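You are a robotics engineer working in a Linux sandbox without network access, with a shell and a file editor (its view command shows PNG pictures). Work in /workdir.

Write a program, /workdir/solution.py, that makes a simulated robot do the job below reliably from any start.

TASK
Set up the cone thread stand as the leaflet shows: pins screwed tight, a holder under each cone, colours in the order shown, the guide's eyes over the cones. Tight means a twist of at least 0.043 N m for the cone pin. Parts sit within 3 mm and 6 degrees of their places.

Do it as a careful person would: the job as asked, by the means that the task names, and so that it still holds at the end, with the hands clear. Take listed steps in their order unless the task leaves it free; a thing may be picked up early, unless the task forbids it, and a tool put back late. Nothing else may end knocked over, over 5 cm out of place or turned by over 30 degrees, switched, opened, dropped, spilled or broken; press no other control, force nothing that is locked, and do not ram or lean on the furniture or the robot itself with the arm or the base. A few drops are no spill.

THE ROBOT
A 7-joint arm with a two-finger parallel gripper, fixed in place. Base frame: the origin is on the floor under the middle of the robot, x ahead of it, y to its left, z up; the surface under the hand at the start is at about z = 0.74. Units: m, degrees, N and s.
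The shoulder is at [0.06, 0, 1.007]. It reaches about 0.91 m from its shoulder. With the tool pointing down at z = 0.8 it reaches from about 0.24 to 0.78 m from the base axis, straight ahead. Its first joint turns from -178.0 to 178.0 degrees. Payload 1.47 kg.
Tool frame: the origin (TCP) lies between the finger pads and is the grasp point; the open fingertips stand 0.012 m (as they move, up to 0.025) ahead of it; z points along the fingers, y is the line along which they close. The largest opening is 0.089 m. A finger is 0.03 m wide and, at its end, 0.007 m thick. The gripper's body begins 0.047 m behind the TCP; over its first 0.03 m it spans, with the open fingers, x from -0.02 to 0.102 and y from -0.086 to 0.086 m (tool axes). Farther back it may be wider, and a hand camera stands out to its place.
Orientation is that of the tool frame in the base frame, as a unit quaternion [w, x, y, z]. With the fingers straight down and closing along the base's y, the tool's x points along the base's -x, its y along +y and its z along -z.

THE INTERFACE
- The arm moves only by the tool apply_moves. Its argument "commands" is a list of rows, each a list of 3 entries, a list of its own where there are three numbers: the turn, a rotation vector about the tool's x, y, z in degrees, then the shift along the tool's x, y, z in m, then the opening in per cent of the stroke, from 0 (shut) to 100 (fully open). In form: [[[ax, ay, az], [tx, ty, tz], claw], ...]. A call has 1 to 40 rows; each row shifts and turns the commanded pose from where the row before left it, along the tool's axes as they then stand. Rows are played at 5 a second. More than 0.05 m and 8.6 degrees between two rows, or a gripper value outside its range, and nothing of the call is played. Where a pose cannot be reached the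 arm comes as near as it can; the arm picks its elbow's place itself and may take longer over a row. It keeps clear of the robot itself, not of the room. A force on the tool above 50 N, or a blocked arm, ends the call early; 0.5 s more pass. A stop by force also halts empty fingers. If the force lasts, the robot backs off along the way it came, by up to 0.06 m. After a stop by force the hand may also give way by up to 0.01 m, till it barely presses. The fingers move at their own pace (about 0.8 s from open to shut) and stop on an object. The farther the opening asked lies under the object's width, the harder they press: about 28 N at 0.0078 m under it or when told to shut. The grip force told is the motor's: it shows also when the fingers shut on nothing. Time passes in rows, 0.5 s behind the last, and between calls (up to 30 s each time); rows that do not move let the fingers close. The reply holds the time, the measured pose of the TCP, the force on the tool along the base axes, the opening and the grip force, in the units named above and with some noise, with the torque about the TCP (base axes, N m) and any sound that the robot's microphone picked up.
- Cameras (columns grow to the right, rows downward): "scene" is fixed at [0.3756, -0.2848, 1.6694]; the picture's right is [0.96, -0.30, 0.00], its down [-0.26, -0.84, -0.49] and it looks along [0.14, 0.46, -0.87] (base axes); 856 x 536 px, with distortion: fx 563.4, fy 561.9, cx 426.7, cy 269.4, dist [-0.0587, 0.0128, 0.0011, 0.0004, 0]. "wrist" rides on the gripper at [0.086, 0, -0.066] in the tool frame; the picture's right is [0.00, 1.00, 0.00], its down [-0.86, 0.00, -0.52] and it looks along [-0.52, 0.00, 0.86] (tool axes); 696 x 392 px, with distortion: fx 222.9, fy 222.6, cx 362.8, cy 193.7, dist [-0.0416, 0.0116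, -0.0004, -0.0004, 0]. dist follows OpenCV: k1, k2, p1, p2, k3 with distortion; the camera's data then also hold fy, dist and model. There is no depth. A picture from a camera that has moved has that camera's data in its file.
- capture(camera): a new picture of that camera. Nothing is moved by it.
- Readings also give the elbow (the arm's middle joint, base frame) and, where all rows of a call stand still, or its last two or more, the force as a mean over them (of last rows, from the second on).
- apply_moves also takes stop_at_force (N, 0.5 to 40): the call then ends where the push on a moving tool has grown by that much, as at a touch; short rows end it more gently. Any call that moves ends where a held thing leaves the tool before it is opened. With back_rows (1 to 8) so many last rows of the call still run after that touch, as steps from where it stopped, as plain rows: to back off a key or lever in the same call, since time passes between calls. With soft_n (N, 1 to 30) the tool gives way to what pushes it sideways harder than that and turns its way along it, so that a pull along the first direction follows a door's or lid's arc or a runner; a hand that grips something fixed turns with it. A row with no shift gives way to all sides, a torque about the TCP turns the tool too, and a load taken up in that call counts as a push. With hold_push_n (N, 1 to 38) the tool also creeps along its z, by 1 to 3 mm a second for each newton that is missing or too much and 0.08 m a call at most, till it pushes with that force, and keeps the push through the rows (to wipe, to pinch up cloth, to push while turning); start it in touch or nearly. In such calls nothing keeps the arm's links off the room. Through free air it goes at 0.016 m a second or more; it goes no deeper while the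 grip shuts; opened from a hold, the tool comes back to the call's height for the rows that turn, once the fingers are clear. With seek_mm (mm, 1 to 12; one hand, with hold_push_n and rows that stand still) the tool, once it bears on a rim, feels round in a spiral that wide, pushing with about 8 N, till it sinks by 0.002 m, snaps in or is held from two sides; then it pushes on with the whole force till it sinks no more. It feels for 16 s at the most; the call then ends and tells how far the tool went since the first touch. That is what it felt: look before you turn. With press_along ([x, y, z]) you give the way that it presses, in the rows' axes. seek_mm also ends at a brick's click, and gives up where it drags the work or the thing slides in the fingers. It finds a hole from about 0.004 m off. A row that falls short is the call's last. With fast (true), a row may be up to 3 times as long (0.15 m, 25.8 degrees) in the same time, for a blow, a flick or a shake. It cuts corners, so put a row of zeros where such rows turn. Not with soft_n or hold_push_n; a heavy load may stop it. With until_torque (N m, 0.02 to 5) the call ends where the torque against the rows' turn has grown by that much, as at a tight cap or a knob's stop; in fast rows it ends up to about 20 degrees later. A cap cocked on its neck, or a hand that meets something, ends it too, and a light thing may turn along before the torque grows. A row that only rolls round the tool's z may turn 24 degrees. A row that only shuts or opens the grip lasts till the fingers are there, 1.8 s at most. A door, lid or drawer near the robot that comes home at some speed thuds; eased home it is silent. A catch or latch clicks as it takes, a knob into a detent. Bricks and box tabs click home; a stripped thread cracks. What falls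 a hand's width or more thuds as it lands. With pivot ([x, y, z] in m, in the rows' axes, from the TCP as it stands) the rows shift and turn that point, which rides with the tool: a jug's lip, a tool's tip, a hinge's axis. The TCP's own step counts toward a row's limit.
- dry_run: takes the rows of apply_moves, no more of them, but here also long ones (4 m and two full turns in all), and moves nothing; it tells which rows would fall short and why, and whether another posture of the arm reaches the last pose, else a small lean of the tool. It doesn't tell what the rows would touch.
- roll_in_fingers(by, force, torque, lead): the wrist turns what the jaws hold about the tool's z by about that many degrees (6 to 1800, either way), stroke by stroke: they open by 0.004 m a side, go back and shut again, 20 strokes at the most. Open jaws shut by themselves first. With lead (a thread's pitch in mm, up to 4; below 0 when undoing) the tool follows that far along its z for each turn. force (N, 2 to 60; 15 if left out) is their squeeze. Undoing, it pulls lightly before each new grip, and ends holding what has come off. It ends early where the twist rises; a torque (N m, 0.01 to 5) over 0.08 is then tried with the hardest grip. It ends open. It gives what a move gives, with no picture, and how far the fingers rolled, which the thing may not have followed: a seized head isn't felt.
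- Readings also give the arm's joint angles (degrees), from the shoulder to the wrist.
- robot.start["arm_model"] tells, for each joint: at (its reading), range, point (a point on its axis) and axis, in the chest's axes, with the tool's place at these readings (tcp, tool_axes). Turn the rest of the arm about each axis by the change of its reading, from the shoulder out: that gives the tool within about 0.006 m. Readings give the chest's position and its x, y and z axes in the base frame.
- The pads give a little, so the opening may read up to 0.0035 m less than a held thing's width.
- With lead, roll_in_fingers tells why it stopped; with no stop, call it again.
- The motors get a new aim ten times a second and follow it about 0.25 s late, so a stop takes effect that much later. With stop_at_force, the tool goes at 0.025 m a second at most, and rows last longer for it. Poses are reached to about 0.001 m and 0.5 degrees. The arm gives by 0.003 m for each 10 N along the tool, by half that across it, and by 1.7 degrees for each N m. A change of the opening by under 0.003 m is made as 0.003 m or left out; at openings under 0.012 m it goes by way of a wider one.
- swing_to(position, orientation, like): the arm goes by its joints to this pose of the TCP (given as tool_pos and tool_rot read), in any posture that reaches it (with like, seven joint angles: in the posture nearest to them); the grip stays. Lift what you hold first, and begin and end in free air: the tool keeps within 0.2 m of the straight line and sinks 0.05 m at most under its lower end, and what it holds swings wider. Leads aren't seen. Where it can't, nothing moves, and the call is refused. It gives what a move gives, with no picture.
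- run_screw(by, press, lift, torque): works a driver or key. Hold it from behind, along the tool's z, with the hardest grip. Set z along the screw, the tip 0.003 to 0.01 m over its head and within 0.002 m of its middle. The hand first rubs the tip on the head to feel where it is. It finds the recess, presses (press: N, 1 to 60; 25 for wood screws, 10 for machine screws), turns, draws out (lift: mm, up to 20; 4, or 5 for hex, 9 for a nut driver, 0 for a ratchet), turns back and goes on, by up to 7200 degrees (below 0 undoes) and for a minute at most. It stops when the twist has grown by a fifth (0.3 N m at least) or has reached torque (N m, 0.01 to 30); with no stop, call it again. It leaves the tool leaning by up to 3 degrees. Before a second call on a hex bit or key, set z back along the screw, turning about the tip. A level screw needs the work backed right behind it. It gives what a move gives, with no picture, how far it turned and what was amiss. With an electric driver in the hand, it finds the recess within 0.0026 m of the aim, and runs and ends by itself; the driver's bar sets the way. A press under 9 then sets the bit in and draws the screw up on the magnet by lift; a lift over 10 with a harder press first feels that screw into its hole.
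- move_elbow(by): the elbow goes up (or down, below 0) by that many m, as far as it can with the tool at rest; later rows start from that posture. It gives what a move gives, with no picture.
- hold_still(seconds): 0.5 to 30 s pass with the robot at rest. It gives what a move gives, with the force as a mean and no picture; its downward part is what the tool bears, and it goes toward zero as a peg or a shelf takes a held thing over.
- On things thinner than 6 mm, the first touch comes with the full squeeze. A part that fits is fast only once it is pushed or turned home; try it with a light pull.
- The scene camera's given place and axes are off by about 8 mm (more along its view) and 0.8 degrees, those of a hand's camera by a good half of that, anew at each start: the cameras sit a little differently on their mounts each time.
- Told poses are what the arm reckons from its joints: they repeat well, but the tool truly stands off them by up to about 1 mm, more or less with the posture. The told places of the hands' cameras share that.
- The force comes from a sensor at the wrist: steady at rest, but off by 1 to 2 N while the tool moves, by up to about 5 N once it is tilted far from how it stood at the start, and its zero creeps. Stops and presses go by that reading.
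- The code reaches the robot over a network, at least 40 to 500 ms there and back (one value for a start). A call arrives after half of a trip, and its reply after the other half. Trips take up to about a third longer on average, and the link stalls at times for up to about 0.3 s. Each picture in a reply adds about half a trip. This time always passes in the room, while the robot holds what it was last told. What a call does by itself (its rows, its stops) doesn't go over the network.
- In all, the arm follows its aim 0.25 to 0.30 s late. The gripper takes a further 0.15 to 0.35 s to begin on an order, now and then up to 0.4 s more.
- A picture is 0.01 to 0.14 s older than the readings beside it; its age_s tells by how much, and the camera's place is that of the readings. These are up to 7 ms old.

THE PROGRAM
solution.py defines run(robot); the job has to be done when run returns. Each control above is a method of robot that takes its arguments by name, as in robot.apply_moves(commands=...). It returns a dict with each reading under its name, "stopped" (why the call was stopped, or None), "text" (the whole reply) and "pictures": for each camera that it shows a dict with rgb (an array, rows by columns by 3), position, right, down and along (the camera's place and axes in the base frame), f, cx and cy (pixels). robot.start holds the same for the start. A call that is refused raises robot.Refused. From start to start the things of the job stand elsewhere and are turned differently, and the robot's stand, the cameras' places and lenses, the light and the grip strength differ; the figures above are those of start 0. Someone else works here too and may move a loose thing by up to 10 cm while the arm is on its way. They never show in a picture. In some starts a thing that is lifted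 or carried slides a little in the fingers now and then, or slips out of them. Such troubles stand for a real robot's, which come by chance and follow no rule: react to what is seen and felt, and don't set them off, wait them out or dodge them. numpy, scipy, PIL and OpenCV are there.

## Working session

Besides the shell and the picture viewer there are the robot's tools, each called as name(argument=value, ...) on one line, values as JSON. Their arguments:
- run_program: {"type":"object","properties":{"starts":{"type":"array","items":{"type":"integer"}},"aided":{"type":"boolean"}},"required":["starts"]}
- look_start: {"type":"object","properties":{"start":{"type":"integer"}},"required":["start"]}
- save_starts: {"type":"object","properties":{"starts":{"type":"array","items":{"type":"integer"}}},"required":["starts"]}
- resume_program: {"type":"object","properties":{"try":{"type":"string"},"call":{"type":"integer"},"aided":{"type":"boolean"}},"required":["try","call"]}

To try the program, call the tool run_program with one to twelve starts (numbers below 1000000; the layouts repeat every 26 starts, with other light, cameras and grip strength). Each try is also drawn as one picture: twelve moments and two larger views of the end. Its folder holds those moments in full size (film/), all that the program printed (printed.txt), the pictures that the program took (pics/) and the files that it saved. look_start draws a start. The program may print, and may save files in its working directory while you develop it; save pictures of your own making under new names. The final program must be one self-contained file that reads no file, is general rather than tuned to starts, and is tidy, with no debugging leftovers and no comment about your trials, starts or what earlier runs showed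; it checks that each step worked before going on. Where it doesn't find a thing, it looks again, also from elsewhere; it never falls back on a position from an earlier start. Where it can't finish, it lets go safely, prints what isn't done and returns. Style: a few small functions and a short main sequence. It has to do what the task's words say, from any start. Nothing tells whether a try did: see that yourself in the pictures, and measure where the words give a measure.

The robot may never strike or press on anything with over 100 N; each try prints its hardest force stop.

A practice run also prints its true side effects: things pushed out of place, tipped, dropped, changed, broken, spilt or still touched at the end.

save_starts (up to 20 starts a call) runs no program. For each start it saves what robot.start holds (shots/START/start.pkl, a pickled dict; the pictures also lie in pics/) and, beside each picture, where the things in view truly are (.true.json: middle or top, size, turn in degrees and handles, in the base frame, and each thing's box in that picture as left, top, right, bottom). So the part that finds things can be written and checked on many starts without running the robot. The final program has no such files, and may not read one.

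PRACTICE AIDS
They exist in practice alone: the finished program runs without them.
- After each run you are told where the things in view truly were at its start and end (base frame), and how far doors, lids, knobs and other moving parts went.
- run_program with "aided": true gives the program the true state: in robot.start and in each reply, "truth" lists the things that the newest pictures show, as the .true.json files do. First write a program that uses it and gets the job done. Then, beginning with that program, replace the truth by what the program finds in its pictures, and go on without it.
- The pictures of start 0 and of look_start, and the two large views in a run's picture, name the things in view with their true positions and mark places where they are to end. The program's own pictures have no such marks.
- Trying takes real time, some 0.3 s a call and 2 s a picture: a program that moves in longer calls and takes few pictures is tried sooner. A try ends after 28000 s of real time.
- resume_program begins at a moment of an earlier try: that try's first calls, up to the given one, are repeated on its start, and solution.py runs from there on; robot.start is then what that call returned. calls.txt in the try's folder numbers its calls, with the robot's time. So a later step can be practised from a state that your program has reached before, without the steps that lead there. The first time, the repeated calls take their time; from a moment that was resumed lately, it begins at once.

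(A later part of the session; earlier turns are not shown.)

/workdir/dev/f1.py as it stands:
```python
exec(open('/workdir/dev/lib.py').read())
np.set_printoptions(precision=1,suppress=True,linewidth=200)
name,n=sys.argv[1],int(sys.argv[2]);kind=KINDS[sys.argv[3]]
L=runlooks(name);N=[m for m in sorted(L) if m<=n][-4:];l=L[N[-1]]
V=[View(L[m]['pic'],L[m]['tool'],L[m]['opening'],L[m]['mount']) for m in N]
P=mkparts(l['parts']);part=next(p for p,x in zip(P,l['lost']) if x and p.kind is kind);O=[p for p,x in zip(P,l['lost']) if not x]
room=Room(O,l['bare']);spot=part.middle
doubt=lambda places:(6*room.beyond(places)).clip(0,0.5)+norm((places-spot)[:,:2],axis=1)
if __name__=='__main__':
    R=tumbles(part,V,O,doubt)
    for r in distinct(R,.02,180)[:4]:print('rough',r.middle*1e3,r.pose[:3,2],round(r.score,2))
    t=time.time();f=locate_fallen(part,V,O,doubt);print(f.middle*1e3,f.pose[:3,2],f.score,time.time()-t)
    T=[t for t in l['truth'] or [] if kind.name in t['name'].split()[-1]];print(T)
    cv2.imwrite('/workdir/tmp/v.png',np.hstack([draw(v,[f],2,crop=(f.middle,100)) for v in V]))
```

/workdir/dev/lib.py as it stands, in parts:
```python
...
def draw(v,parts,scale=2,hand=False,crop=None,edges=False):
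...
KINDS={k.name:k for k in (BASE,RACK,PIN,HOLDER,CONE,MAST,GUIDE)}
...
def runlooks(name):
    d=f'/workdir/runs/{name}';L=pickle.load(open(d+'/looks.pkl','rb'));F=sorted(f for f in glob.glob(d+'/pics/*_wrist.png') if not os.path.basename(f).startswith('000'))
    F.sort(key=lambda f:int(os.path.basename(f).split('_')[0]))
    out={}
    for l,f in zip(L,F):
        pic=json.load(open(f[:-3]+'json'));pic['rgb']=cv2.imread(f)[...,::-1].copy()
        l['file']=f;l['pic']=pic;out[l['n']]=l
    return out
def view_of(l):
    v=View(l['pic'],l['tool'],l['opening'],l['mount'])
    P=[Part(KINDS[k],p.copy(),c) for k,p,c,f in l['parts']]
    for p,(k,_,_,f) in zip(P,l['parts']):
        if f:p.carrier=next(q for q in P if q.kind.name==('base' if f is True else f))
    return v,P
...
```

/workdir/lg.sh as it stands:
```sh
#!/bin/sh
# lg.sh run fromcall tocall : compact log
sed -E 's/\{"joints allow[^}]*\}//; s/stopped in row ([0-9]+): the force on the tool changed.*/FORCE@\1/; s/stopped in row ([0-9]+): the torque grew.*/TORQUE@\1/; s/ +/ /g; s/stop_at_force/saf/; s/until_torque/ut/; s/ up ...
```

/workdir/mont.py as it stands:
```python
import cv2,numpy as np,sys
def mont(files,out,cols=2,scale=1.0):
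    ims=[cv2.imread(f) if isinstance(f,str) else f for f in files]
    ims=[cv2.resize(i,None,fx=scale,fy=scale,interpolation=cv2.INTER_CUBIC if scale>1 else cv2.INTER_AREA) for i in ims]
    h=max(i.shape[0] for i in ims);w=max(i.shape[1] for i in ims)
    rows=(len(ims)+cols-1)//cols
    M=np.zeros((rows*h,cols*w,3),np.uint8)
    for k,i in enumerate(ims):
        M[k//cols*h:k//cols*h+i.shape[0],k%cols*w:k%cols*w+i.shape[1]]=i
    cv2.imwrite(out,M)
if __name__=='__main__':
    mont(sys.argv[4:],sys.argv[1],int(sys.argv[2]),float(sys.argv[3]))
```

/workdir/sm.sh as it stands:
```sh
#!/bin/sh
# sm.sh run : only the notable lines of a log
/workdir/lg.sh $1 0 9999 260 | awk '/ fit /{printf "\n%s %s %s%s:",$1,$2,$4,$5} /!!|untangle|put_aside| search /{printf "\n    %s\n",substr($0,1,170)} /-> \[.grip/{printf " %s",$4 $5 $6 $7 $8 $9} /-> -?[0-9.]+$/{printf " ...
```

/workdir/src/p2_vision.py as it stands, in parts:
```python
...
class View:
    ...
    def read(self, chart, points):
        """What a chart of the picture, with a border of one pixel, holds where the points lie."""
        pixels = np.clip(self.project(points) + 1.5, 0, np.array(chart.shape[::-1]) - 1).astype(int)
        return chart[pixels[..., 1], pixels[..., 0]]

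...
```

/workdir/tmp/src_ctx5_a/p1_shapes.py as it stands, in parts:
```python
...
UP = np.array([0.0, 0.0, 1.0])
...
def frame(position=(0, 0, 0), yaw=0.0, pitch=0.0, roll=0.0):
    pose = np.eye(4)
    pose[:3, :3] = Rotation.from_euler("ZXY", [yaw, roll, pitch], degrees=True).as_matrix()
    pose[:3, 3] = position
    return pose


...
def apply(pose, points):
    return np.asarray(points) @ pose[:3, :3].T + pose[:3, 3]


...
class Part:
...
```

```bash
cd /workdir; for s in 3 9 21 8; do ./sm.sh 027_start$s; done; ./lg.sh 027_start3 140 185 200 | grep -v review
```

```text
40.6 #29 pin(-80,: (turn15t0L46o38s0c1.8) L3.2 L-0.1 (turn166t0L46o38s0.0cinf)
259.2 #127 pin(0,: (turn30t0L46o38s0c2.1) L22.0 L5.6s L2.8s (turn115t0L46o38s0.0cinf)
     346.8 #157 !! TROUBLE the fingers missed the pin 0.92

     346.8 #157 search pin[554. 304.4 755. ] y57.0 LOST
 (turn0t-30L46o38s0c9.5)
     396.1 #177 !! TROUBLE the fingers missed the pin 0.2

     396.1 #177 search pin[519.6 235.7 764.6] y56.3 up90 LOST
 (turn0t-30L46o38s0c7.7) L1.0 L0.5 (turn70t0L46o38s0.0cinf)
607.8 #279 pin(80,: (turn45t15L46o38s0c3.4) L3.3 L0.1 (turn168t0L46o38s0.0cinf)
785.1 #368 holder(-80,: (turn0t15L11o67s0c2.3) L10.0s True0.69
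832.5 #387 holder(0,: (turn0t0L11o67s0c2.6) L69.2s L65.0s L65.2s L66.0s True0.63
939.5 #417 holder(80,: (turn330t0L11o67s0c3.0) L68.5s True0.66
978.2 #435 cone(-80,: (turn30t15L58o74s0c1.8) L-0.0 True0.94
1009.8 #452 cone(0,: (turn60t0L58o74s0c1.3) L1.5 True0.93
1041.7 #469 cone(80,: (turn0t0L58o74s0c1.3) L1.7 True0.93
1075.8 #486 mast(0,: (turn0t30L145o40s0c3.2) L0.3 True0.95
1103.5 #502 guide(0,: (turn180t60L7o54s10c16.2) L20.0 L20.1 L20.1 L20.0 L0.0 True0.59

37.3 #29 pin(-80,: (turn0t15L46o38s0c2.6) L3.0 L0.1 (turn19t15L46o38s0.0cinf)
362.8 #170 pin(0,: (turn30t0L46o38s0c2.9) L2.8 L0.3 (turn12t8L46o38s0.0cinf)
897.9 #514 pin(80,: (turn45t15L46o38s0c3.4) L2.9 L0.2 (turn182t15L46o38s0.0cinf)
1140.9 #608 holder(-80,: (turn30t15L11o67s0c2.6) L0.3 True0.63
1178.0 #625 holder(0,: (turn75t0L11o67s0c3.4) L69.0s True0.74
1212.7 #643 holder(80,: (turn60t0L11o67s0c3.2) L68.5s L65.8s True0.69
1268.0 #664 cone(-80,: (turn60t15L58o74s0c2.5)
    1273.1 #667 !! TROUBLE the cream cone or its neighbour has been moved 0.91
 (turn0t15L58o74s0c2.5) L0.0 True0.95
1304.4 #684 cone(0,: (turn45t0L58o74s0c2.2) L1.6 True0.89
1336.5 #701 cone(80,: (turn15t0L58o74s0c1.4) L1.5 True0.91
1369.2 #718 mast(0,: (turn0t15L145o40s0c2.2) L0.0 True0.68
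1394.5 #734 guide(0,: (turn270t30L7o54s0c3.8) L0.1 True0.7

36.5 #29 pin(-80,: (turn15t0L46o38s0c1.7) L3.3 L-0.2 (turn135t0L46o38s0.0cinf)
225.3 #118 pin(0,: (turn30t0L46o38s0c2.1) L3.2 L0.5 (turn147t0L46o38s0.0cinf)
387.8 #207 pin(80,: (turn45t15L46o38s0c3.4) L3.0 L0.1 (turn85t8L46o38s0.0cinf)
648.1 #321 holder(-80,: (turn45t15L11o67s0c2.5) L-0.3 False0.81
     680.9 #338 search holder[551.2 282.6 758. ] y65.1 LOST

698.7 #352 holder(0,: (turn90t0L11o67s0c3.1) L-0.1 True0.67
743.5 #369 holder(80,: (turn120t15L11o67s0c3.5) L52.4s False0.93
     791.8 #387 search holder[710.2 296.6 758. ] y20.0 LOST

809.4 #400 cone(-80,: (turn0t0L58o74s0c1.3) L1.3 True0.93
853.7 #418 cone(0,: (turn15t0L58o74s0c1.4) L1.4 True0.89
883.6 #435 cone(80,: (turn45t15L58o74s0c2.0) L0.2 True0.95
916.0 #452 mast(0,: (turn0t30L145o40s0c3.1) L27.0s True0.52
958.3 #470 guide(0,: (turn180t45L7o54s10c10.2) L-1.1
     995.0 #487 search guide[614.2 119.2 740. ] y-90.0 LOST
 (turn90t0L7o54s0c2.4) L0.1 True0.61

41.3 #29 pin(-80,: (turn15t0L46o38s0c1.7) L3.0 L0.0 (turn137t0L46o38s0.0cinf)
249.2 #119 pin(0,: (turn30t0L46o38s0c1.8) L3.0 L0.0 (turn136t0L46o38s0.0cinf)
427.7 #208 pin(80,: (turn45t15L46o38s0c3.3) L3.0 L0.1 (turn106t0L46o38s0.0cinf)
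641.0 #321 holder(-80,: (turn315t15L11o67s0c2.7) L68.6s True0.7
684.7 #339 holder(0,: (turn0t0L11o67s0c2.7) L69.0s True0.8
741.4 #357 holder(80,: (turn30t0L11o67s0c2.6) L0.4 True0.66
775.6 #374 cone(-80,: (turn315t0L58o74s0c1.6) L1.1 True0.91
811.1 #391 cone(0,: (turn60t0L58o74s0c1.3) L1.1 True0.94
845.0 #408 cone(80,: (turn0t0L58o74s0c1.3) L1.1 True0.93
878.9 #425 mast(0,: (turn0t15L145o40s0c2.0) L-0.1 True0.68
908.3 #441 guide(0,: (turn180t45L7o54s0c12.7) L-0.0 True0.66
 283.8 #140 . 4 [552.6 302.4 854.7] h56.9 t-0.3 F [ 0.2 0.1 -0.5] M0.010 w9.9 g28 J41,28,-11,99,6,54,-29 e20 
 285.3 #141 . 3 {'saf': 4} [552.7 302.4 852.2] h56.9 t-0.3 F [ 0. -0.1 -0.3] M0.010 w9.9 g28 J41,28,-11,99,6,54,-29 e20 
 286.7 #142 . 8 {'saf': 4} [552.7 302.3 850.6] h56.9 t-0.4 F [ 0.3 -0.2 0. ] M0.010 w9.9 g28 J41,28,-11,99,6,54,-29 e19 FORCE@3
 288.1 #142 -> 5.6
 288.1 #143 . 5 {'seek_mm': 2} [552.1 302.4 848.1] h55.9 t-0.1 F [-0.4 -1.2 7.9] M0.000 w9.9 g28 J40,28,-9,100,5,52,-28 e16 {'the tool went since the first touch': [-0.0016, -0.0008, -0.0028]}
 305.4 #143 lower [554.1 302.7 845. ] h56.8 t-0.3 0.010
 305.4 #144 . 4 [552.5 301.5 849.3] h57.6 t-0.4 F [ 0.1 0.3 -0.4] M0.010 w9.9 g28 J39,28,-9,99,5,54,-29 e16 
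 306.9 #145 . 3 {'saf': 4} [554. 302.6 852.5] h56.8 t0.0 F [ 0.1 0.1 -0.5] M0.010 w9.9 g27 J39,28,-9,99,5,53,-29 e16 
 308.2 #146 . 8 {'saf': 4} [554.3 302.6 847.8] h56.8 t0.1 F [0.2 0. 0.5] M0.010 w9.9 g28 J39,28,-9,99,5,53,-29 e16 FORCE@4
 309.8 #146 -> 2.8
 309.8 #147 . 5 {'seek_mm': 2} [555.2 301.6 845.7] h56.0 t0.3 F [-0.5 1.5 6.3] M0.010 w9.9 g28 J37,28,-7,100,5,52,-28 e13 {'the tool went since the first touch': [0.0002, -0.0015, -0.0022]}
 327.1 #147 let_go
 327.1 #148 . 1 [554.8 301.3 845.6] h56.0 t0.3 F [ 0.1 0.3 -0.1] M0.000 w37.6 g0 J37,28,-7,100,4,52,-28 e13 
 329.1 #149 . 4 [554. 300. 895.6] h56.7 t-0.1 F [ 0.1 -0.2 0.2] M0.010 w37.6 g0 J37,25,-7,96,3,59,-28 e11 
 330.6 #149 screw pin[554.5 303.9 755. ] y56.8
 330.6 #149 best_stroke pin[554.5 303.9 755. ] y56.8
 330.6 #149 -> ['grip(turn115 t0 L46 o38 s0.0 cinf)', '280.000'] cpu0.3
 330.6 #149 reach_round pin[554.5 303.9 755. ] y56.8 grip(turn115 t0 L46 o38 s0.0 cinf)
 330.6 #151 . 20 [554.7 303.1 880.8] h171.7 t-0.1 F [0.3 0. 0. ] M0.000 w38.1 g0 J23,26,11,97,-6,57,-137 e18 
 335.8 #152 -> [] cpu1.6
 335.8 #152 confirm base[573.5 302.9 740. ] y-93.2
 335.8 #152 -> base[572.9 303.4 740. ] y-93.0 0.92
 335.8 #153 . 3 [553.9 304.7 876.8] h171.7 t-0.1 F [0.4 0.1 0. ] M0.010 w37.6 g0 J23,26,11,97,-6,57,-136 e18 
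 339.1 #154 . 4 {'saf': 8} [554.4 303.8 826.2] h171.7 t-0.1 F [0.1 0.4 0.1] M0.010 w37.6 g0 J23,30,10,100,-7,50,-136 e21 
 342.3 #154 stroke pin[554. 304.4 755. ] y57.0 280.000 0 1
 342.3 #155 . 1 [554.5 303.9 826.3] h171.7 t0.3 F [0.2 0.3 0.4] M0.010 w0.0 g22 J23,31,10,99,-7,51,-136 e21 
 343.8 #155 let_go
 343.8 #156 . 1 [554.5 303.9 826.3] h171.7 t0.3 F [0.3 0.3 0.1] M0.000 w38.1 g0 J23,31,10,99,-7,51,-136 e21 
 345.3 #157 . 4 [554.1 304. 881.3] h171.7 t0.3 F [-0.1 0.1 0.2] M0.010 w38.1 g0 J22,26,11,96,-6,58,-136 e19 
 346.8 #157 !! TROUBLE the fingers missed the pin 0.92
 346.8 #157 search pin[554. 304.4 755. ] y57.0 LOST
 346.8 #157 scan pin[554. 304.4 755. ] y57.0 LOST [554. 304.4 795.8]
 346.8 #159 . 7 [553.5 303.8 985.3] h166.7 t-0.1 F [0.2 0.1 0. ] M0.010 w88.9 g0 J22,21,12,87,-5,72,-132 e15 
 349.1 #162 . 16 [553.8 304.8 985.3] h76.6 t0.3 F [0.1 0.3 0.4] M0.010 w88.9 g0 J30,21,2,87,-0,72,-45 e3 
 353.6 #165 . 16 [553.8 304.7 984.6] h-13.4 t-0.2 F [0.2 0.2 0.4] M0.010 w88.9 g0 J41,22,-11,86,4,73,42 e14 
 358.1 #168 . 16 [553.8 304.8 984.8] h-103.1 t-0.2 F [0.1 0.4 0.3] M0.020 w88.9 g0 J52,23,-25,87,10,73,128 e33 
 362.5 #169 -> [] cpu9.8
 362.5 #169 -> pin[519.6 235.7 764.6] y56.3 up90 LOST score 0.60 mid [537.1 272.5 764.6] [] cpu11.4
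 362.5 #169 -> pin[519.6 235.7 764.6] y56.3 up90 None
 362.5 #169 next_leg pin[519.6 235.7 764.6] y56.3 up90 place[554. 304.5 755. ]
 362.5 #169 -> ['grip(turn0 t-30 L46 o38 s0 c9.5)', 'place[554. 304.5 755. ]'] cpu3.6
 362.5 #169 take pin[519.6 235.7 764.6] y56.3 up90 grip(turn0 t-30 L46 o38 s0 c9.5)
 362.5 #169 reach_round pin[519.6 235.7 764.6] y56.3 up90 grip(turn0 t-30 L46 o38 s0 c9.5)
 362.5 #171 . 29 [550.2 300.4 846.3] h64.5 t-30.2 F [-0.1 0.3 0. ] M0.050 w37.6 g0 J38,53,-0,57,-13,97,-26 e1 
 385.1 #172 -> ['purplecone[417.1 360.2 740. ] y0.0 by 10'] cpu1.6
 385.1 #173 . 3 [550.1 300.3 840.5] h64.5 t-30.2 F [-0.2 0.3 0.1] M0.060 w37.6 g0 J38,54,-0,58,-13,96,-25 e1 
 388.4 #174 . 4 {'saf': 8} [550.7 299.8 791.1] h64.5 t-29.9 F [-0.1 0.5 0.2] M0.060 w37.6 g0 J37,57,-0,60,-13,90,-24 e1 
 391.5 #175 . 1 [551.1 300.4 792.8] h64.5 t-29.8 F [-0.1 0.7 3.5] M0.050 w0.0 g22 J37,56,-0,60,-13,90,-24 e1 
 393.0 #175 let_go
 393.0 #176 . 1 [550.5 300. 791. ] h64.5 t-29.8 F [-0.2 0.2 0.3] M0.050 w38.1 g0 J37,56,-0,60,-13,90,-24 e1 
 394.6 #177 . 4 [550.7 300.1 845.8] h64.5 t-29.8 F [-0.1 0.2 0.1] M0.040 w38.1 g0 J37,53,-0,57,-13,96,-26 e0 
 396.1 #177 !! TROUBLE the fingers missed the pin 0.2
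 396.1 #177 search pin[519.6 235.7 764.6] y56.3 up90 LOST
 396.1 #177 scan pin[519.6 235.7 764.6] y56.3 up90 LOST [537.1 272.5 764.6]
 396.1 #179 . 20 [537. 272.8 985. ] h164.6 t-0.0 F [ 0.3 -0.1 0.3] M0.010 w88.4 g0 J16,15,15,95,-4,70,-132 e16 
 401.1 #182 . 16 [536.6 272.7 985.3] h74.9 t0.0 F [0.5 0. 0.3] M0.010 w88.4 g0 J24,15,7,96,-2,70,-44 e7 
 405.5 #185 . 16 [536.6 272.6 985.1] h-15.2 t0.2 F [0.2 0. 0.5] M0.010 w88.4 g0 J30,14,-1,96,0,70,45 e1 
```

```bash
cd /workdir && ./lg.sh 027_start3 127 140 240 | grep -v review; cat > dev/w1.py <<'E'
exec(open('/workdir/dev/lib.py').read())
# w1.py run half n n n ... : crops round the TCP with the modelled parts drawn
L=runlooks(sys.argv[1]);h=int(sys.argv[2]);ims=[]
for n in map(int,sys.argv[3:]):
    l=L[max(m for m in L if m<=n)];v,P=view_of(l);P=[p for p,x in zip(P,l['lost']) if not x]
    if l['load']:P.append(Part(KINDS[l['load'][0]],l['tool']@l['load'][1]))
    s=max(1,round(200/h));c=apply(l['tool'],UP*.02)
    ims.append(np.vstack([draw(v,[],s,crop=(c,h)),draw(v,P,s,crop=(c,h))]))
cv2.imwrite('/workdir/tmp/v.png',np.hstack(ims))
E
python3 dev/w1.py 027_start3 66 40 136 152 172
```

```text
 257.7 #127 . 4 [557.9 384.6 880.8] h178.1 t0.1 F [0.1 0.1 0.1] M0.010 w37.6 g0 J27,36,14,81,-9,64,-135 e27 
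 259.2 #127 fit pin (0, -19)
 259.2 #127 next_leg pin[556.5 474.5 744. ] y-0.1 place[554.7 304.6 755. ]
 259.2 #127 -> ['grip(turn30 t0 L46 o38 s0 c2.1)', 'place[554.7 304.6 755. ]'] cpu0.8
 259.2 #127 take pin[556.5 474.5 744. ] y-0.1 grip(turn30 t0 L46 o38 s0 c2.1)
 259.2 #127 reach_round pin[556.5 474.5 744. ] y-0.1 grip(turn30 t0 L46 o38 s0 c2.1)
 259.2 #129 . 24 [558. 474.7 871. ] h29.9 t0.2 F [0.2 0.1 0. ] M0.010 w37.6 g0 J49,52,-10,57,8,72,10 e15 
 267.1 #130 -> [] cpu1.2
 267.1 #130 confirm rack[581.5 474.5 740. ] y-0.1
 267.1 #130 -> rack[580.6 474.4 740. ] y-0.0 0.92
 267.1 #131 . 3 [555. 473.8 865.1] h29.9 t0.2 F [0. 0.3 0. ] M0.010 w37.6 g0 J50,51,-12,58,10,71,10 e18 
 269.9 #132 . 4 {'saf': 8} [555.5 474.8 815. ] h29.9 t-0.3 F [ 0.2 0.2 -0.3] M0.010 w37.6 g0 J50,55,-11,61,10,66,10 e20 
 273.0 #133 . 1 [555.5 474.9 815. ] h29.9 t-0.3 F [0.1 0.1 0.1] M0.010 w9.9 g28 J50,55,-11,61,10,66,10 e20 
 274.6 #134 . 5 [555.5 474.9 845.1] h29.9 t-0.3 F [ 0.1 -0.1 -0.4] M0.010 w9.9 g28 J50,53,-11,59,10,69,10 e18 
 276.3 #134 set_down place[554.7 304.6 755. ]
 276.3 #134 aim place[554.7 304.6 755. ]
 276.3 #136 . 13 [554.5 305.8 847. ] h56.9 t-0.3 F [-0.9 2.3 0.2] M0.000 w9.9 g28 J41,29,-11,98,7,54,-30 e20 
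 280.5 #137 check_load
 280.5 #137 -> load moved [2.3 1.3 0. ] lean 0.4 y1.2 [0.46, 0.4, 0.45, 0.46, 0.48, 0.5, 0.44, 0.58, 0.53, 0.62] [] est mid [556.5 307.1 816.8]
 280.5 #137 confirm base[573.7 303.5 740. ] y-93.1
 280.5 #137 -> base[573.5 302.9 740. ] y-93.2 0.87
 280.5 #137 -> [554.5 303.9 755. ] h-123.2 t180.0 cpu1.0
 280.5 #137 seat [552.3 302.7 826. ] h56.8 t-0.3 place[554.5 303.9 755. ]
 280.5 #137 lower [547.2 299.6 826. ] h56.8 t-0.3 0.021
 280.5 #138 . 4 [548.8 298.7 847.9] h57.0 t-0.2 F [1. 0. 1.1] M0.000 w9.9 g28 J41,27,-11,101,6,52,-29 e20 
 282.6 #139 . 3 {'saf': 4} [548. 298.9 848. ] h56.9 t-0.0 F [0.6 0.4 0.9] M0.010 w9.9 g28 J41,27,-11,102,6,52,-29 e20 FORCE@3
 283.8 #139 -> 22.0
 283.8 #139 lower [552.3 302.7 845. ] h56.8 t-0.3 0.010
 283.8 #140 . 4 [552.6 302.4 854.7] h56.9 t-0.3 F [ 0.2 0.1 -0.5] M0.010 w9.9 g28 J41,28,-11,99,6,54,-29 e20 
```

View /workdir/tmp/v.png

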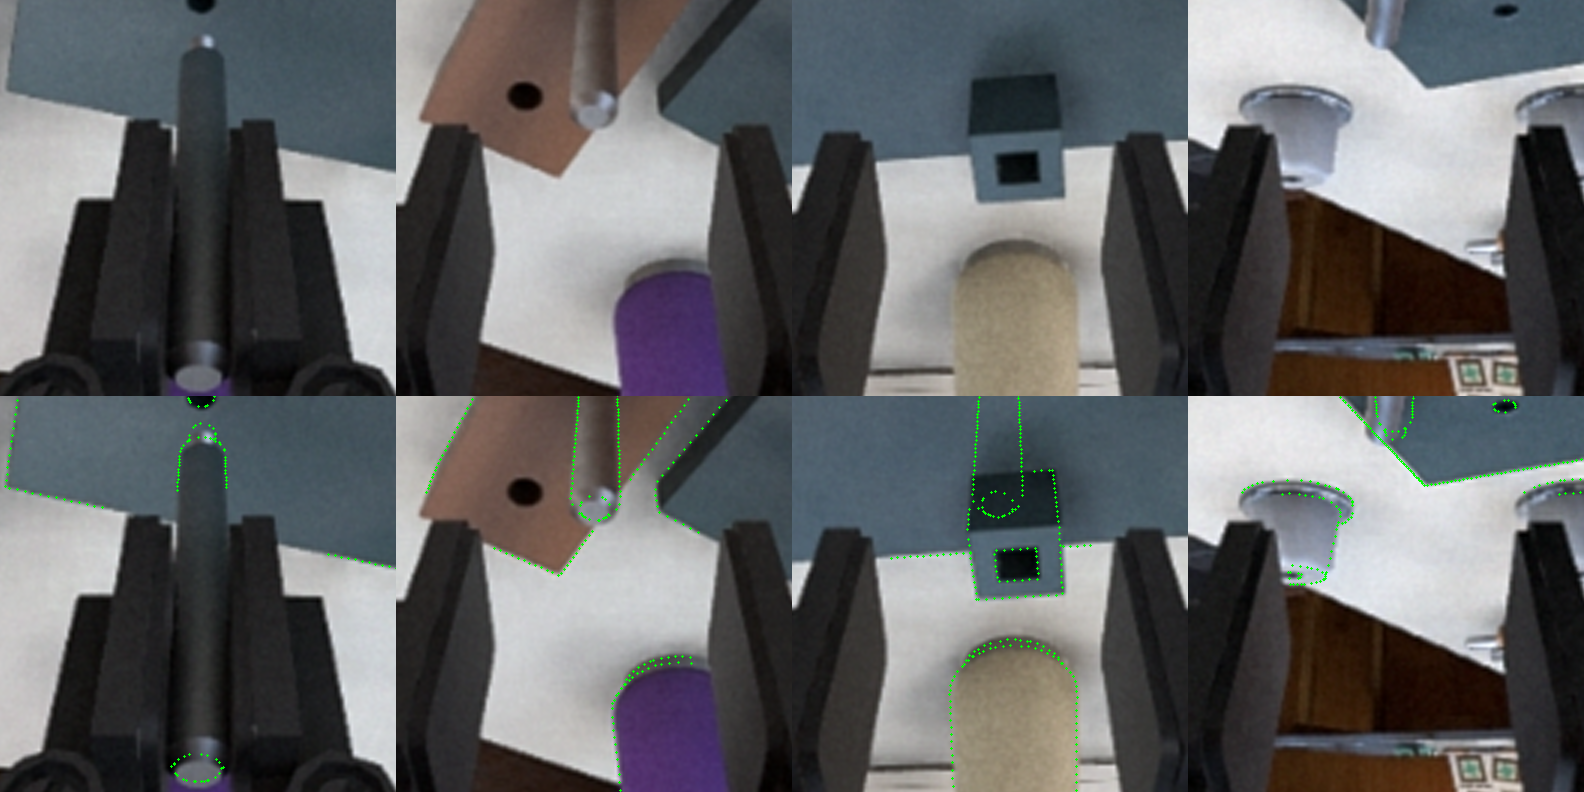

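```bash
cd /workdir && python3 - <<'E'
exec(open('/workdir/dev/lib.py').read())
L=runlooks('027_start3');ims=[]
for n in (40,137):
    l=L[max(m for m in L if m<=n)];v,P=view_of(l);P=[p for p,x in zip(P,l['lost']) if not x]
    P.append(Part(KINDS[l['load'][0]],l['tool']@l['load'][1]));c=apply(l['tool'],UP*.025)
    ims+=[draw(v,[],3,crop=(c,80)),draw(v,P,3,crop=(c,80))]
l=L[169];v,P=view_of(l);p=replace(P[-3],pose=frame([.5196,.2357,.7646],56.3,90))
l2=L[172];v2,_=view_of(l2)
ims2=[draw(v,[],6,crop=(p.middle,40)),draw(v,[p],6,crop=(p.middle,40)),draw(v2,[],6,crop=(p.middle,40)),draw(v2,[p],6,crop=(p.middle,40))]
cv2.imwrite('/workdir/tmp/v.png',np.vstack([np.hstack(ims),np.hstack(ims2)]))
E
./lg.sh 027_start3 186 215 240 | grep -v review
```

```text
 410.0 #188 . 16 [536.8 272.6 985.4] h-105.4 t-0.0 F [0.1 0. 0.2] M0.020 w88.4 g0 J38,15,-9,95,2,70,134 e9 
 414.4 #189 -> ['purplecone[426.5 362.9 740. ] y0.0 by 10', 'guide[619.5 626.8 740. ] y175.4 up0 by 3'] cpu9.9
 414.4 #189 -> pin[563.3 301. 762.7] y-116.6 up90 LOST score 0.71 mid [549.4 262.7 762.7] [] cpu11.4
 414.4 #189 -> pin[563.3 301. 762.7] y-116.6 up90 None
 414.4 #189 next_leg pin[563.3 301. 762.7] y-116.6 up90 place[553.7 304.3 755. ]
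 414.4 #189 -> ['grip(turn0 t-30 L46 o38 s0 c7.7)', 'place[553.7 304.3 755. ]'] cpu4.3
 414.4 #189 take pin[563.3 301. 762.7] y-116.6 up90 grip(turn0 t-30 L46 o38 s0 c7.7)
 414.4 #189 reach_round pin[563.3 301. 762.7] y-116.6 up90 grip(turn0 t-30 L46 o38 s0 c7.7)
 414.4 #191 . 8 [538.1 233.7 843.2] h-109.9 t-29.9 F [ 0.2 -0.3 0.4] M0.010 w38.1 g0 J30,14,-8,127,55,29,85 e9 
 433.2 #192 -> ['creamcone[720.4 284.5 740. ] y0.0 by 3'] cpu1.2
 433.2 #193 . 3 [539. 232.8 839.3] h-109.9 t-29.9 F [ 0.3 -0.4 0.3] M0.020 w38.1 g0 J30,15,-8,127,56,29,84 e9 
 436.1 #194 . 4 {'saf': 8} [538.6 234.1 788.4] h-110.0 t-30.2 F [ 0.2 -0.7 0.6] M0.020 w38.1 g0 J27,22,-4,126,66,26,74 e7 
 439.2 #195 . 1 [538.6 234. 788.4] h-110.0 t-30.2 F [ 0.4 -0.6 0.4] M0.020 w9.9 g28 J27,22,-4,126,66,26,74 e7 
 440.7 #196 . 5 [538.5 234.8 817.8] h-110.0 t-30.2 F [ 0.1 -0.1 -0.2] M0.000 w9.9 g28 J28,18,-6,127,60,28,80 e8 
 442.5 #196 set_down place[553.7 304.3 755. ]
 442.5 #196 aim place[553.7 304.3 755. ]
 442.5 #198 . 39 [558.6 278.5 848.2] h101.9 t59.8 F [ 0.1 -0.6 0.5] M-0.010 w9.9 g28 J-17,38,32,106,52,56,-128 e73 
 452.3 #199 . move_ 0 {'by': 0.1} [558.7 278.4 848.4] h102.0 t59.9 F [ 0. -0.7 0.5] M-0.010 w9.9 g28 J-8,35,22,106,58,60,-131 e47 {'out of reach, approached as far as the arm can': 'row 1'}
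 453.5 #200 check_load
 453.5 #200 -> load moved [ 1. -2. 0.] lean 0.3 y0.6 [0.59, 0.78, 0.75, 0.77, 0.76, 0.64, 0.67, 0.64, 0.4, 0.62] [] est mid [554.6 301.6 817.7]
 453.5 #200 confirm base[572.7 303.3 740. ] y-93.1
 453.5 #200 -> base[572.5 300.6 740. ] y-93.2 0.82
 453.5 #200 -> [553.5 301.7 755. ] h-78.2 t180.0 cpu1.5
 453.5 #200 seat [557.8 278.5 826.4] h101.8 t59.8 place[553.5 301.7 755. ]
 453.5 #200 lower [552.6 275.6 826.4] h101.8 t59.8 0.021
 453.5 #201 . 4 [553.2 275.7 847. ] h101.4 t59.7 F [ 0. -0.9 0.3] M-0.020 w9.9 g28 J-9,34,22,107,58,60,-131 e47 
 455.6 #202 . 3 {'saf': 4} [552.2 275.2 845. ] h101.9 t59.6 F [ 0. -0.5 0.3] M-0.020 w9.9 g28 J-9,35,22,107,58,60,-131 e47 
 456.9 #203 . 11 {'saf': 4} [553.7 276.1 827.4] h101.9 t59.8 F [ 0. -0.8 1.3] M-0.040 w9.7 g28 J-9,37,22,107,58,59,-133 e50 FORCE@9
 459.3 #203 -> 1.0
 459.3 #203 lower [557.8 278.5 824.4] h101.8 t59.8 0.010
 459.3 #204 . 4 [557. 278.8 834.6] h101.9 t60.2 F [-0.2 -0.6 0.5] M-0.050 w9.7 g28 J-9,37,22,106,58,60,-132 e51 
 460.9 #205 . 3 {'saf': 4} [557.5 278. 831.5] h102.0 t59.5 F [-0.2 -0.6 0.5] M-0.040 w9.7 g28 J-8,37,22,106,57,59,-132 e50 
 462.2 #206 . 8 {'saf': 4} [558.2 278.3 824.9] h102.0 t59.6 F [ 0. -0.5 1.1] M-0.010 w9.7 g28 J-8,38,22,105,57,59,-132 e51 FORCE@5
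 463.8 #206 -> 0.5
 463.8 #206 let_go
 463.8 #207 . 1 [558.3 278.3 824.9] h102.0 t59.6 F [-0.2 -0.6 1. ] M-0.030 w37.6 g0 J-8,38,22,105,57,59,-132 e51 
 465.1 #208 . 4 [557.7 278.4 880. ] h102.0 t59.9 F [ 0.1 -0.5 1. ] M0.000 w37.6 g0 J-9,32,23,106,57,62,-128 e45 
 466.6 #208 screw pin[553.5 301.7 755. ] y101.8
 466.6 #208 best_stroke pin[553.5 301.7 755. ] y101.8
 466.6 #208 -> ['grip(turn70 t0 L46 o38 s0.0 cinf)', '280.000'] cpu0.3
 466.6 #208 reach_round pin[553.5 301.7 755. ] y101.8 grip(turn70 t0 L46 o38 s0.0 cinf)
 466.6 #210 . 19 [553.6 301.4 881.6] h171.3 t0.1 F [0.3 0. 0.4] M0.010 w37.6 g0 J15,27,20,98,-10,58,-133 e34 
 471.7 #211 -> [] cpu1.5
 471.7 #211 confirm base[572.5 300.6 740. ] y-93.2
 471.7 #211 -> base[572.9 303.1 740. ] y-93.0 0.9
 471.7 #212 . 3 [554.6 303.7 876.1] h171.2 t0.1 F [0.5 0.1 0.5] M0.020 w37.6 g0 J15,27,20,97,-10,57,-133 e34 
 474.9 #213 . 4 {'saf': 8} [553.4 303.7 826.6] h171.6 t-0.2 F [ 0.3 -0.1 0.4] M0.020 w37.6 g0 J16,31,19,100,-13,51,-132 e38 
 478.0 #213 stroke pin[554. 304.1 755. ] y102.0 280.000 0 1
 478.0 #214 . 1 [553.4 304.4 827. ] h171.9 t0.1 F [1.1 1.6 0.4] M0.020 w9.9 g28 J16,32,19,100,-13,51,-132 e38 
 479.5 #215 . 16 [553.3 304.9 826.3] h-108.3 t0.2 F [-1. 1.7 3. ] M0.000 w9.9 g28 J59,35,-33,99,22,53,126 e69 
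```

View /workdir/tmp/v.png

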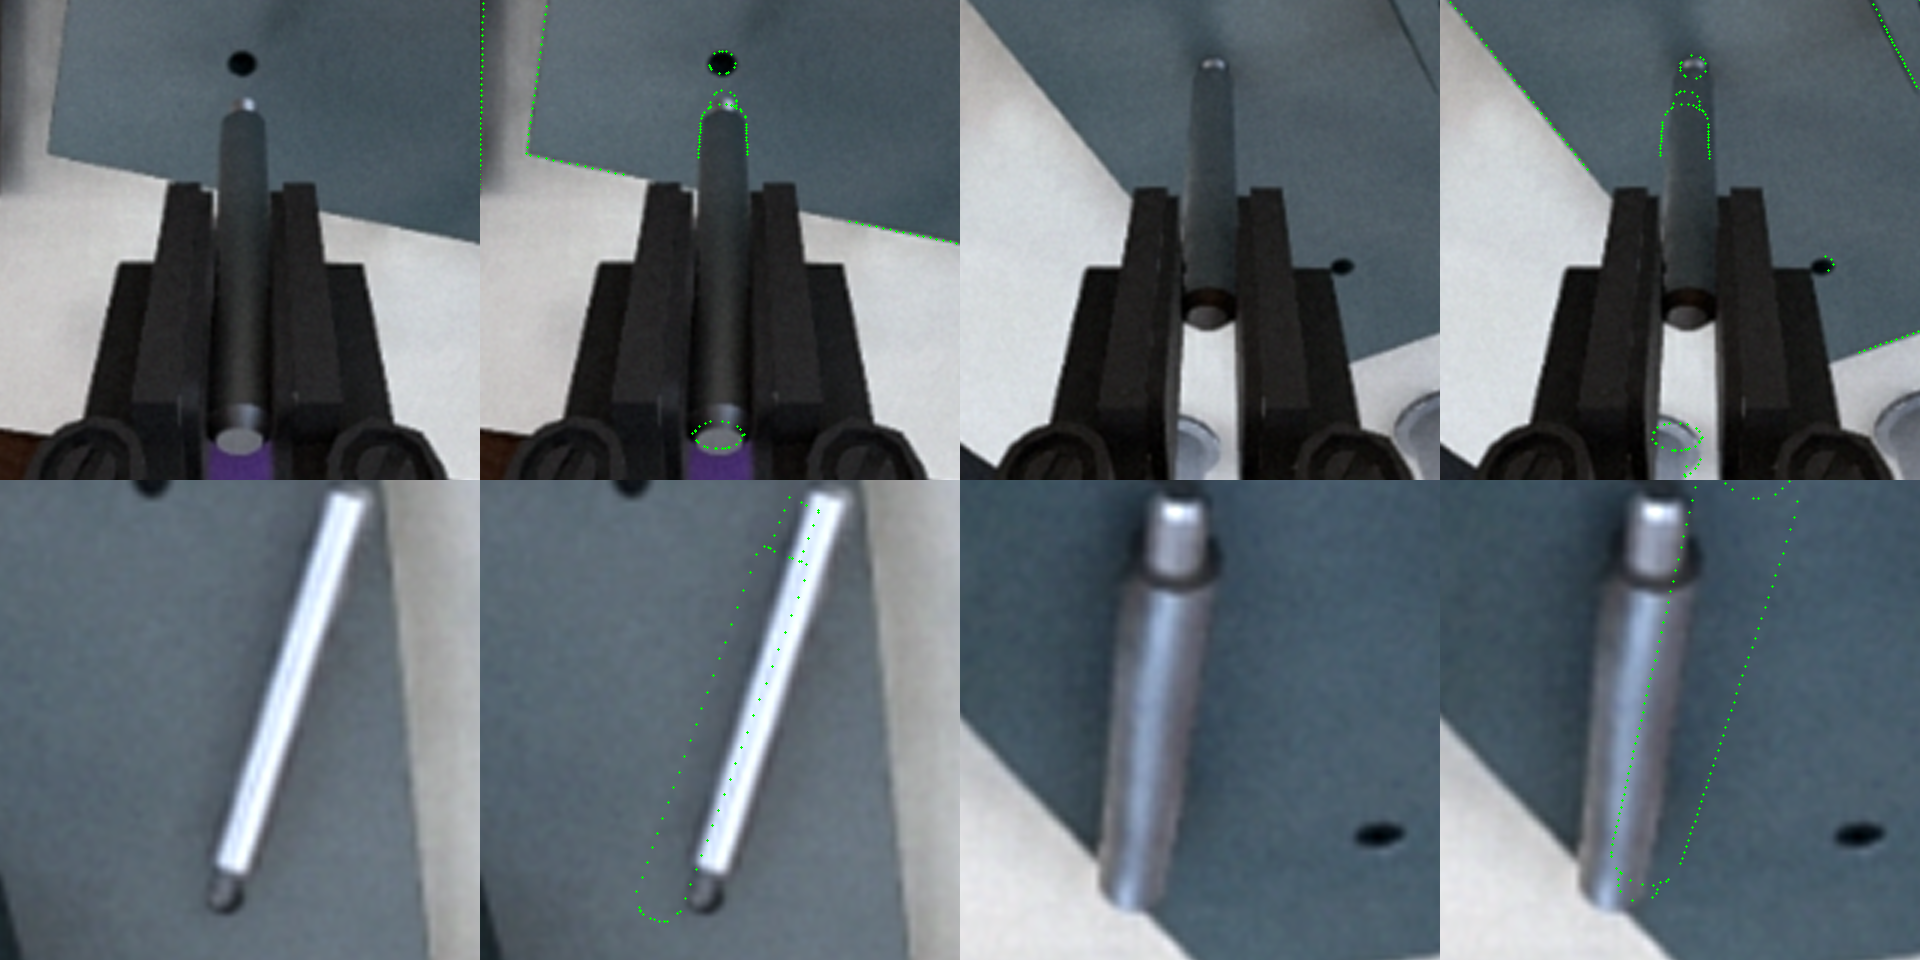

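```bash
cd /workdir; ./lg.sh 027_start3 396 417 190 | grep -v 'review\|lower' | cut -c1-185; ./lg.sh 027_start21 330 339 190 | grep -v 'review\|lower'| cut -c1-185;  ./lg.sh 027_start21 380 388 190 | grep -v 'review\|lower'| cut -c1-185
```

```text
 849.2 #397 . 14 [553.8 303.3 883.1] h26.8 t-0.2 F [ 0.3 -0.4 0.3] M0.010 w38.7 g28 J40,26,-10,97,5,58,1 e16 
 853.6 #398 check_load
 853.6 #398 -> load moved [-0.4 -1.1 0. ] lean 0.1 y0.9 [0.82, 0.87, 0.87, 0.87, 0.22, 0.14, 0.18, 0.23, 0.24, 0.0] [] est mid [553.2 302. 864.8]
 853.6 #398 confirm base[572.5 302.5 740. ] y-93.1
 853.6 #398 -> base[572.8 302.6 740. ] y-93.0 0.94
 853.6 #398 -> [553.9 303.6 758. ] h-153.0 t180.0 cpu1.2
 853.6 #398 seat [554.4 304.8 793.4] h27.0 t-0.1 place[553.9 303.6 758. ]
 853.6 #399 . 4 [554.1 305.1 883.2] h26.8 t-0.2 F [ 0.3 -0.7 0.4] M0.010 w38.7 g27 J40,26,-10,97,5,58,2 e16 
 855.9 #400 . 3 {'saf': 4} [554.3 305. 880.1] h27.3 t-0.2 F [ 0.2 -0.6 0.3] M0.010 w38.7 g28 J40,26,-10,97,5,58,1 e16 
 857.2 #401 . 34 {'saf': 4} [554.7 304.9 862.6] h27.3 t-0.2 F [ 0.2 -0.9 0.3] M0.010 w38.7 g28 J40,28,-9,98,5,55,1 e16 FORCE@8
 859.6 #401 -> 69.2
 859.6 #402 . 5 {'seek_mm': 2} [555.5 306. 857.2] h28.2 t0.2 F [ 0. -0.6 8.4] M-0.040 w38.7 g27 J38,28,-8,98,4,54,1 e14 {'the tool went since the first touch': [-0.0003, 0.0001, -0.0034
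 877.1 #403 . 4 [555.3 305.3 857.8] h26.0 t-0.2 F [ 1.8 2.5 -0.7] M0.000 w38.5 g27 J38,28,-8,98,5,55,2 e15 
 878.6 #404 . 3 {'saf': 4} [555.2 304.8 861.1] h27.2 t-0.8 F [-0.4 2.4 -0.9] M-0.010 w38.5 g27 J38,28,-8,97,5,56,1 e14 
 880.0 #405 . 28 {'saf': 4} [555.6 305.3 858.4] h27.1 t-0.7 F [-0.9 1.8 0.3] M0.000 w38.5 g27 J38,28,-8,97,5,56,1 e15 FORCE@3
 881.3 #405 -> 65.0
 881.3 #406 . 5 {'seek_mm': 2} [555.9 305.3 857.3] h27.5 t-0.3 F [-3.6 5.1 7.9] M-0.030 w38.5 g27 J37,28,-6,98,4,55,1 e12 {'the tool went since the first touch': [0.0002, 0.0001, -0.000
 898.6 #407 . 4 [554.5 304.8 858.5] h26.7 t-0.2 F [-2.9 4.6 0.5] M0.000 w37.6 g25 J37,28,-7,98,4,55,3 e12 
 900.1 #408 . 3 {'saf': 4} [554.8 304.9 858.6] h26.8 t-0.7 F [-4.7 2.1 -0.6] M0.000 w37.6 g25 J37,28,-7,97,4,55,2 e12 
 901.5 #409 . 27 {'saf': 4} [554.9 304.9 858.6] h26.8 t-0.6 F [-0.3 1.1 0.1] M0.000 w37.6 g25 J37,28,-6,98,4,55,2 e12 FORCE@3
 902.7 #409 -> 65.2
 902.7 #410 . 5 {'seek_mm': 2} [555. 304.9 858.1] h26.1 t-0.3 F [-3.6 0.2 9.4] M0.000 w37.2 g24 J36,28,-5,98,4,55,3 e10 {'the tool went since the first touch': [0.0001, -0.0001, -0.0002
 920.0 #411 . 4 [554.7 305. 858.5] h27.8 t-0.1 F [ 2.6 1.9 -1.2] M0.000 w37.2 g25 J36,28,-5,98,3,54,2 e10 
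 921.6 #412 . 3 {'saf': 4} [554.1 305.3 862.7] h26.9 t-0.1 F [ 4. 0.2 -1.5] M0.010 w37.2 g24 J37,27,-6,98,3,55,3 e10 
 922.9 #413 . 28 {'saf': 4} [554.1 305.7 859.4] h26.8 t-0.0 F [ 2.8 -0.9 -1.4] M0.000 w37.2 g24 J37,28,-6,98,2,54,4 e10 FORCE@4
 924.3 #413 -> 66.0
 924.3 #414 . 5 {'seek_mm': 2} [551.5 303.8 793.2] h26.2 t-1.5 F [-0.2 -1. 1.4] M0.010 w37.2 g24 J35,34,-4,100,4,48,3 e9 stopped in row 5: it sank and bears again, or is held from two s
 936.4 #414 let_go
 936.4 #415 . 1 [551.5 303.8 793.2] h26.2 t-1.5 F [ 0.1 -0.6 0.2] M0.000 w67.1 g0 J35,34,-4,100,4,48,3 e9 
 937.9 #416 . 4 [551.9 304.2 848.2] h26.2 t-1.5 F [ 0.2 -0.3 0.3] M0.000 w67.1 g0 J35,29,-4,98,3,55,3 e8 
 939.5 #416 sits holder[553.9 303.6 758. ] y27.0 LOST
 939.5 #417 -> True 0.63 holder[553.8 304.1 759.9] y27.0 up1 LOST
 939.5 #417 fit holder (80, -19)
 939.5 #417 next_leg holder[542.1 97.7 740. ] y0.0 place[549.7 223.7 758. ]
 939.5 #417 -> ['grip(turn330 t0 L11 o67 s0 c3.0)', 'place[549.7 223.7 758. ]'] cpu1.1
 939.5 #417 take holder[542.1 97.7 740. ] y0.0 grip(turn330 t0 L11 o67 s0 c3.0)
 939.5 #417 reach_round holder[542.1 97.7 740. ] y0.0 grip(turn330 t0 L11 o67 s0 c3.0)
 664.5 #331 . 13 [550.1 280.6 886.2] h64.6 t15.0 F [-0.6 -0.3 0.8] M-0.010 w37.1 g28 J5,17,24,115,4,37,-40 e31 
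 668.3 #332 check_load
 668.3 #332 -> load moved [ 1. -0.8 0. ] lean 0.2 y1.2 [0.77, 0.78, 0.78, 0.78, 0.78, 0.78, 0.78, 0.0, 0.0, 0.12] [] est mid [552.6 282.8 864.5]
 668.3 #332 confirm base[630.1 309. 740. ] y4.9
 668.3 #332 -> base[629.2 308.7 740. ] y5.1 0.81
 668.3 #332 -> [551.2 282.6 758. ] h-114.9 t180.0 cpu1.2
 668.3 #332 seat [548.8 280.4 796.8] h65.1 t14.9 place[551.2 282.6 758. ]
 668.3 #333 . 4 [549. 280.1 887.5] h65.2 t15.0 F [-0.8 -0.3 0.5] M-0.010 w37.1 g28 J4,17,24,116,4,37,-41 e30 
 670.4 #334 . 3 {'saf': 4} [549.1 280. 883.3] h65.2 t15.0 F [-0.6 -0.1 0.6] M-0.010 w37.1 g28 J4,17,24,115,4,37,-41 e31 
 671.6 #335 . 34 {'saf': 4} [548.5 280. 796.5] h65.2 t14.8 F [-0.9 0. 1.7] M-0.020 w37.1 g28 J7,27,21,118,0,25,-40 e47 FORCE@31
 678.3 #335 -> -0.3
 678.3 #335 let_go
 678.3 #336 . 1 [548.5 280. 796.5] h65.2 t14.8 F [-1.1 -0.1 1. ] M-0.020 w67.2 g0 J7,27,21,118,0,25,-40 e47 
 679.5 #337 . 4 [548.4 279.5 851.5] h65.2 t14.8 F [-0.7 0. 1. ] M-0.020 w67.2 g0 J5,20,23,117,2,33,-41 e37 
 680.9 #337 sits holder[551.2 282.6 758. ] y65.1 LOST
 680.9 #338 -> False 0.81 base[629.2 308.7 740. ] y5.1
 680.9 #338 search holder[551.2 282.6 758. ] y65.1 LOST
 680.9 #339 -> [] cpu0.1
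 680.9 #339 scan holder[551.2 282.6 758. ] y65.1 LOST [551.2 282.6 775.1]
 762.4 #380 check_load
 762.4 #380 -> load moved [ 1.5 -1.2 -0. ] lean 0.1 y1.7 [0.8, 0.8, 0.79, 0.8, 0.8, 0.79, 0.79, 0.8, 0.8, 0.24] [] est mid [714.1 294.8 866.7]
 762.4 #380 confirm base[629.9 308.6 740. ] y5.0
 762.4 #380 -> base[628.9 308.6 740. ] y5.0 0.93
 762.4 #380 -> [710.2 296.6 758. ] h-160.0 t180.0 cpu1.4
 762.4 #380 seat [704.8 296.4 796.7] h20.0 t14.7 place[710.2 296.6 758. ]
 762.4 #381 . 4 [704.8 296. 886.2] h19.7 t14.7 F [-0.5 -0.2 0.5] M0.010 w38.1 g28 J38,43,-18,75,15,50,-2 e36 
 764.3 #382 . 3 {'saf': 4} [704.8 296.3 883.8] h20.1 t14.6 F [-0.5 -0.1 0.7] M0.000 w38.1 g28 J38,43,-18,75,15,49,-3 e36 
 765.5 #383 . 34 {'saf': 4} [704.5 296.6 849.1] h20.2 t14.8 F [-1.2 -0.7 0.8] M0.020 w38.1 g28 J38,45,-18,77,15,45,-3 e38 FORCE@14
 768.8 #383 -> 52.4
 768.8 #384 . 5 {'seek_mm': 2} [701.1 295.4 797. ] h22.1 t16.9 F [0. 0. 0.9] M0.010 w36.8 g28 J36,48,-15,83,15,34,-5 e36 stopped in row 5: it sank and bears again, or is held from two s
 789.1 #384 let_go
 789.1 #385 . 1 [701.1 295.4 797. ] h22.1 t16.8 F [-0.4 -0.3 0.6] M0.020 w66.9 g0 J36,48,-15,83,15,34,-5 e36 
 790.5 #386 . 4 [700.8 295.3 852.6] h22.1 t16.9 F [-0.6 -0.4 0.7] M0.020 w66.9 g0 J37,43,-16,82,13,40,-4 e34 
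 791.8 #386 sits holder[710.2 296.6 758. ] y20.0 LOST
 791.8 #387 -> False 0.93 base[628.9 308.6 740. ] y5.0
 791.8 #387 search holder[710.2 296.6 758. ] y20.0 LOST
 791.8 #388 -> [] cpu0.1
 791.8 #388 scan holder[710.2 296.6 758. ] y20.0 LOST [710.2 296.6 775.1]
```

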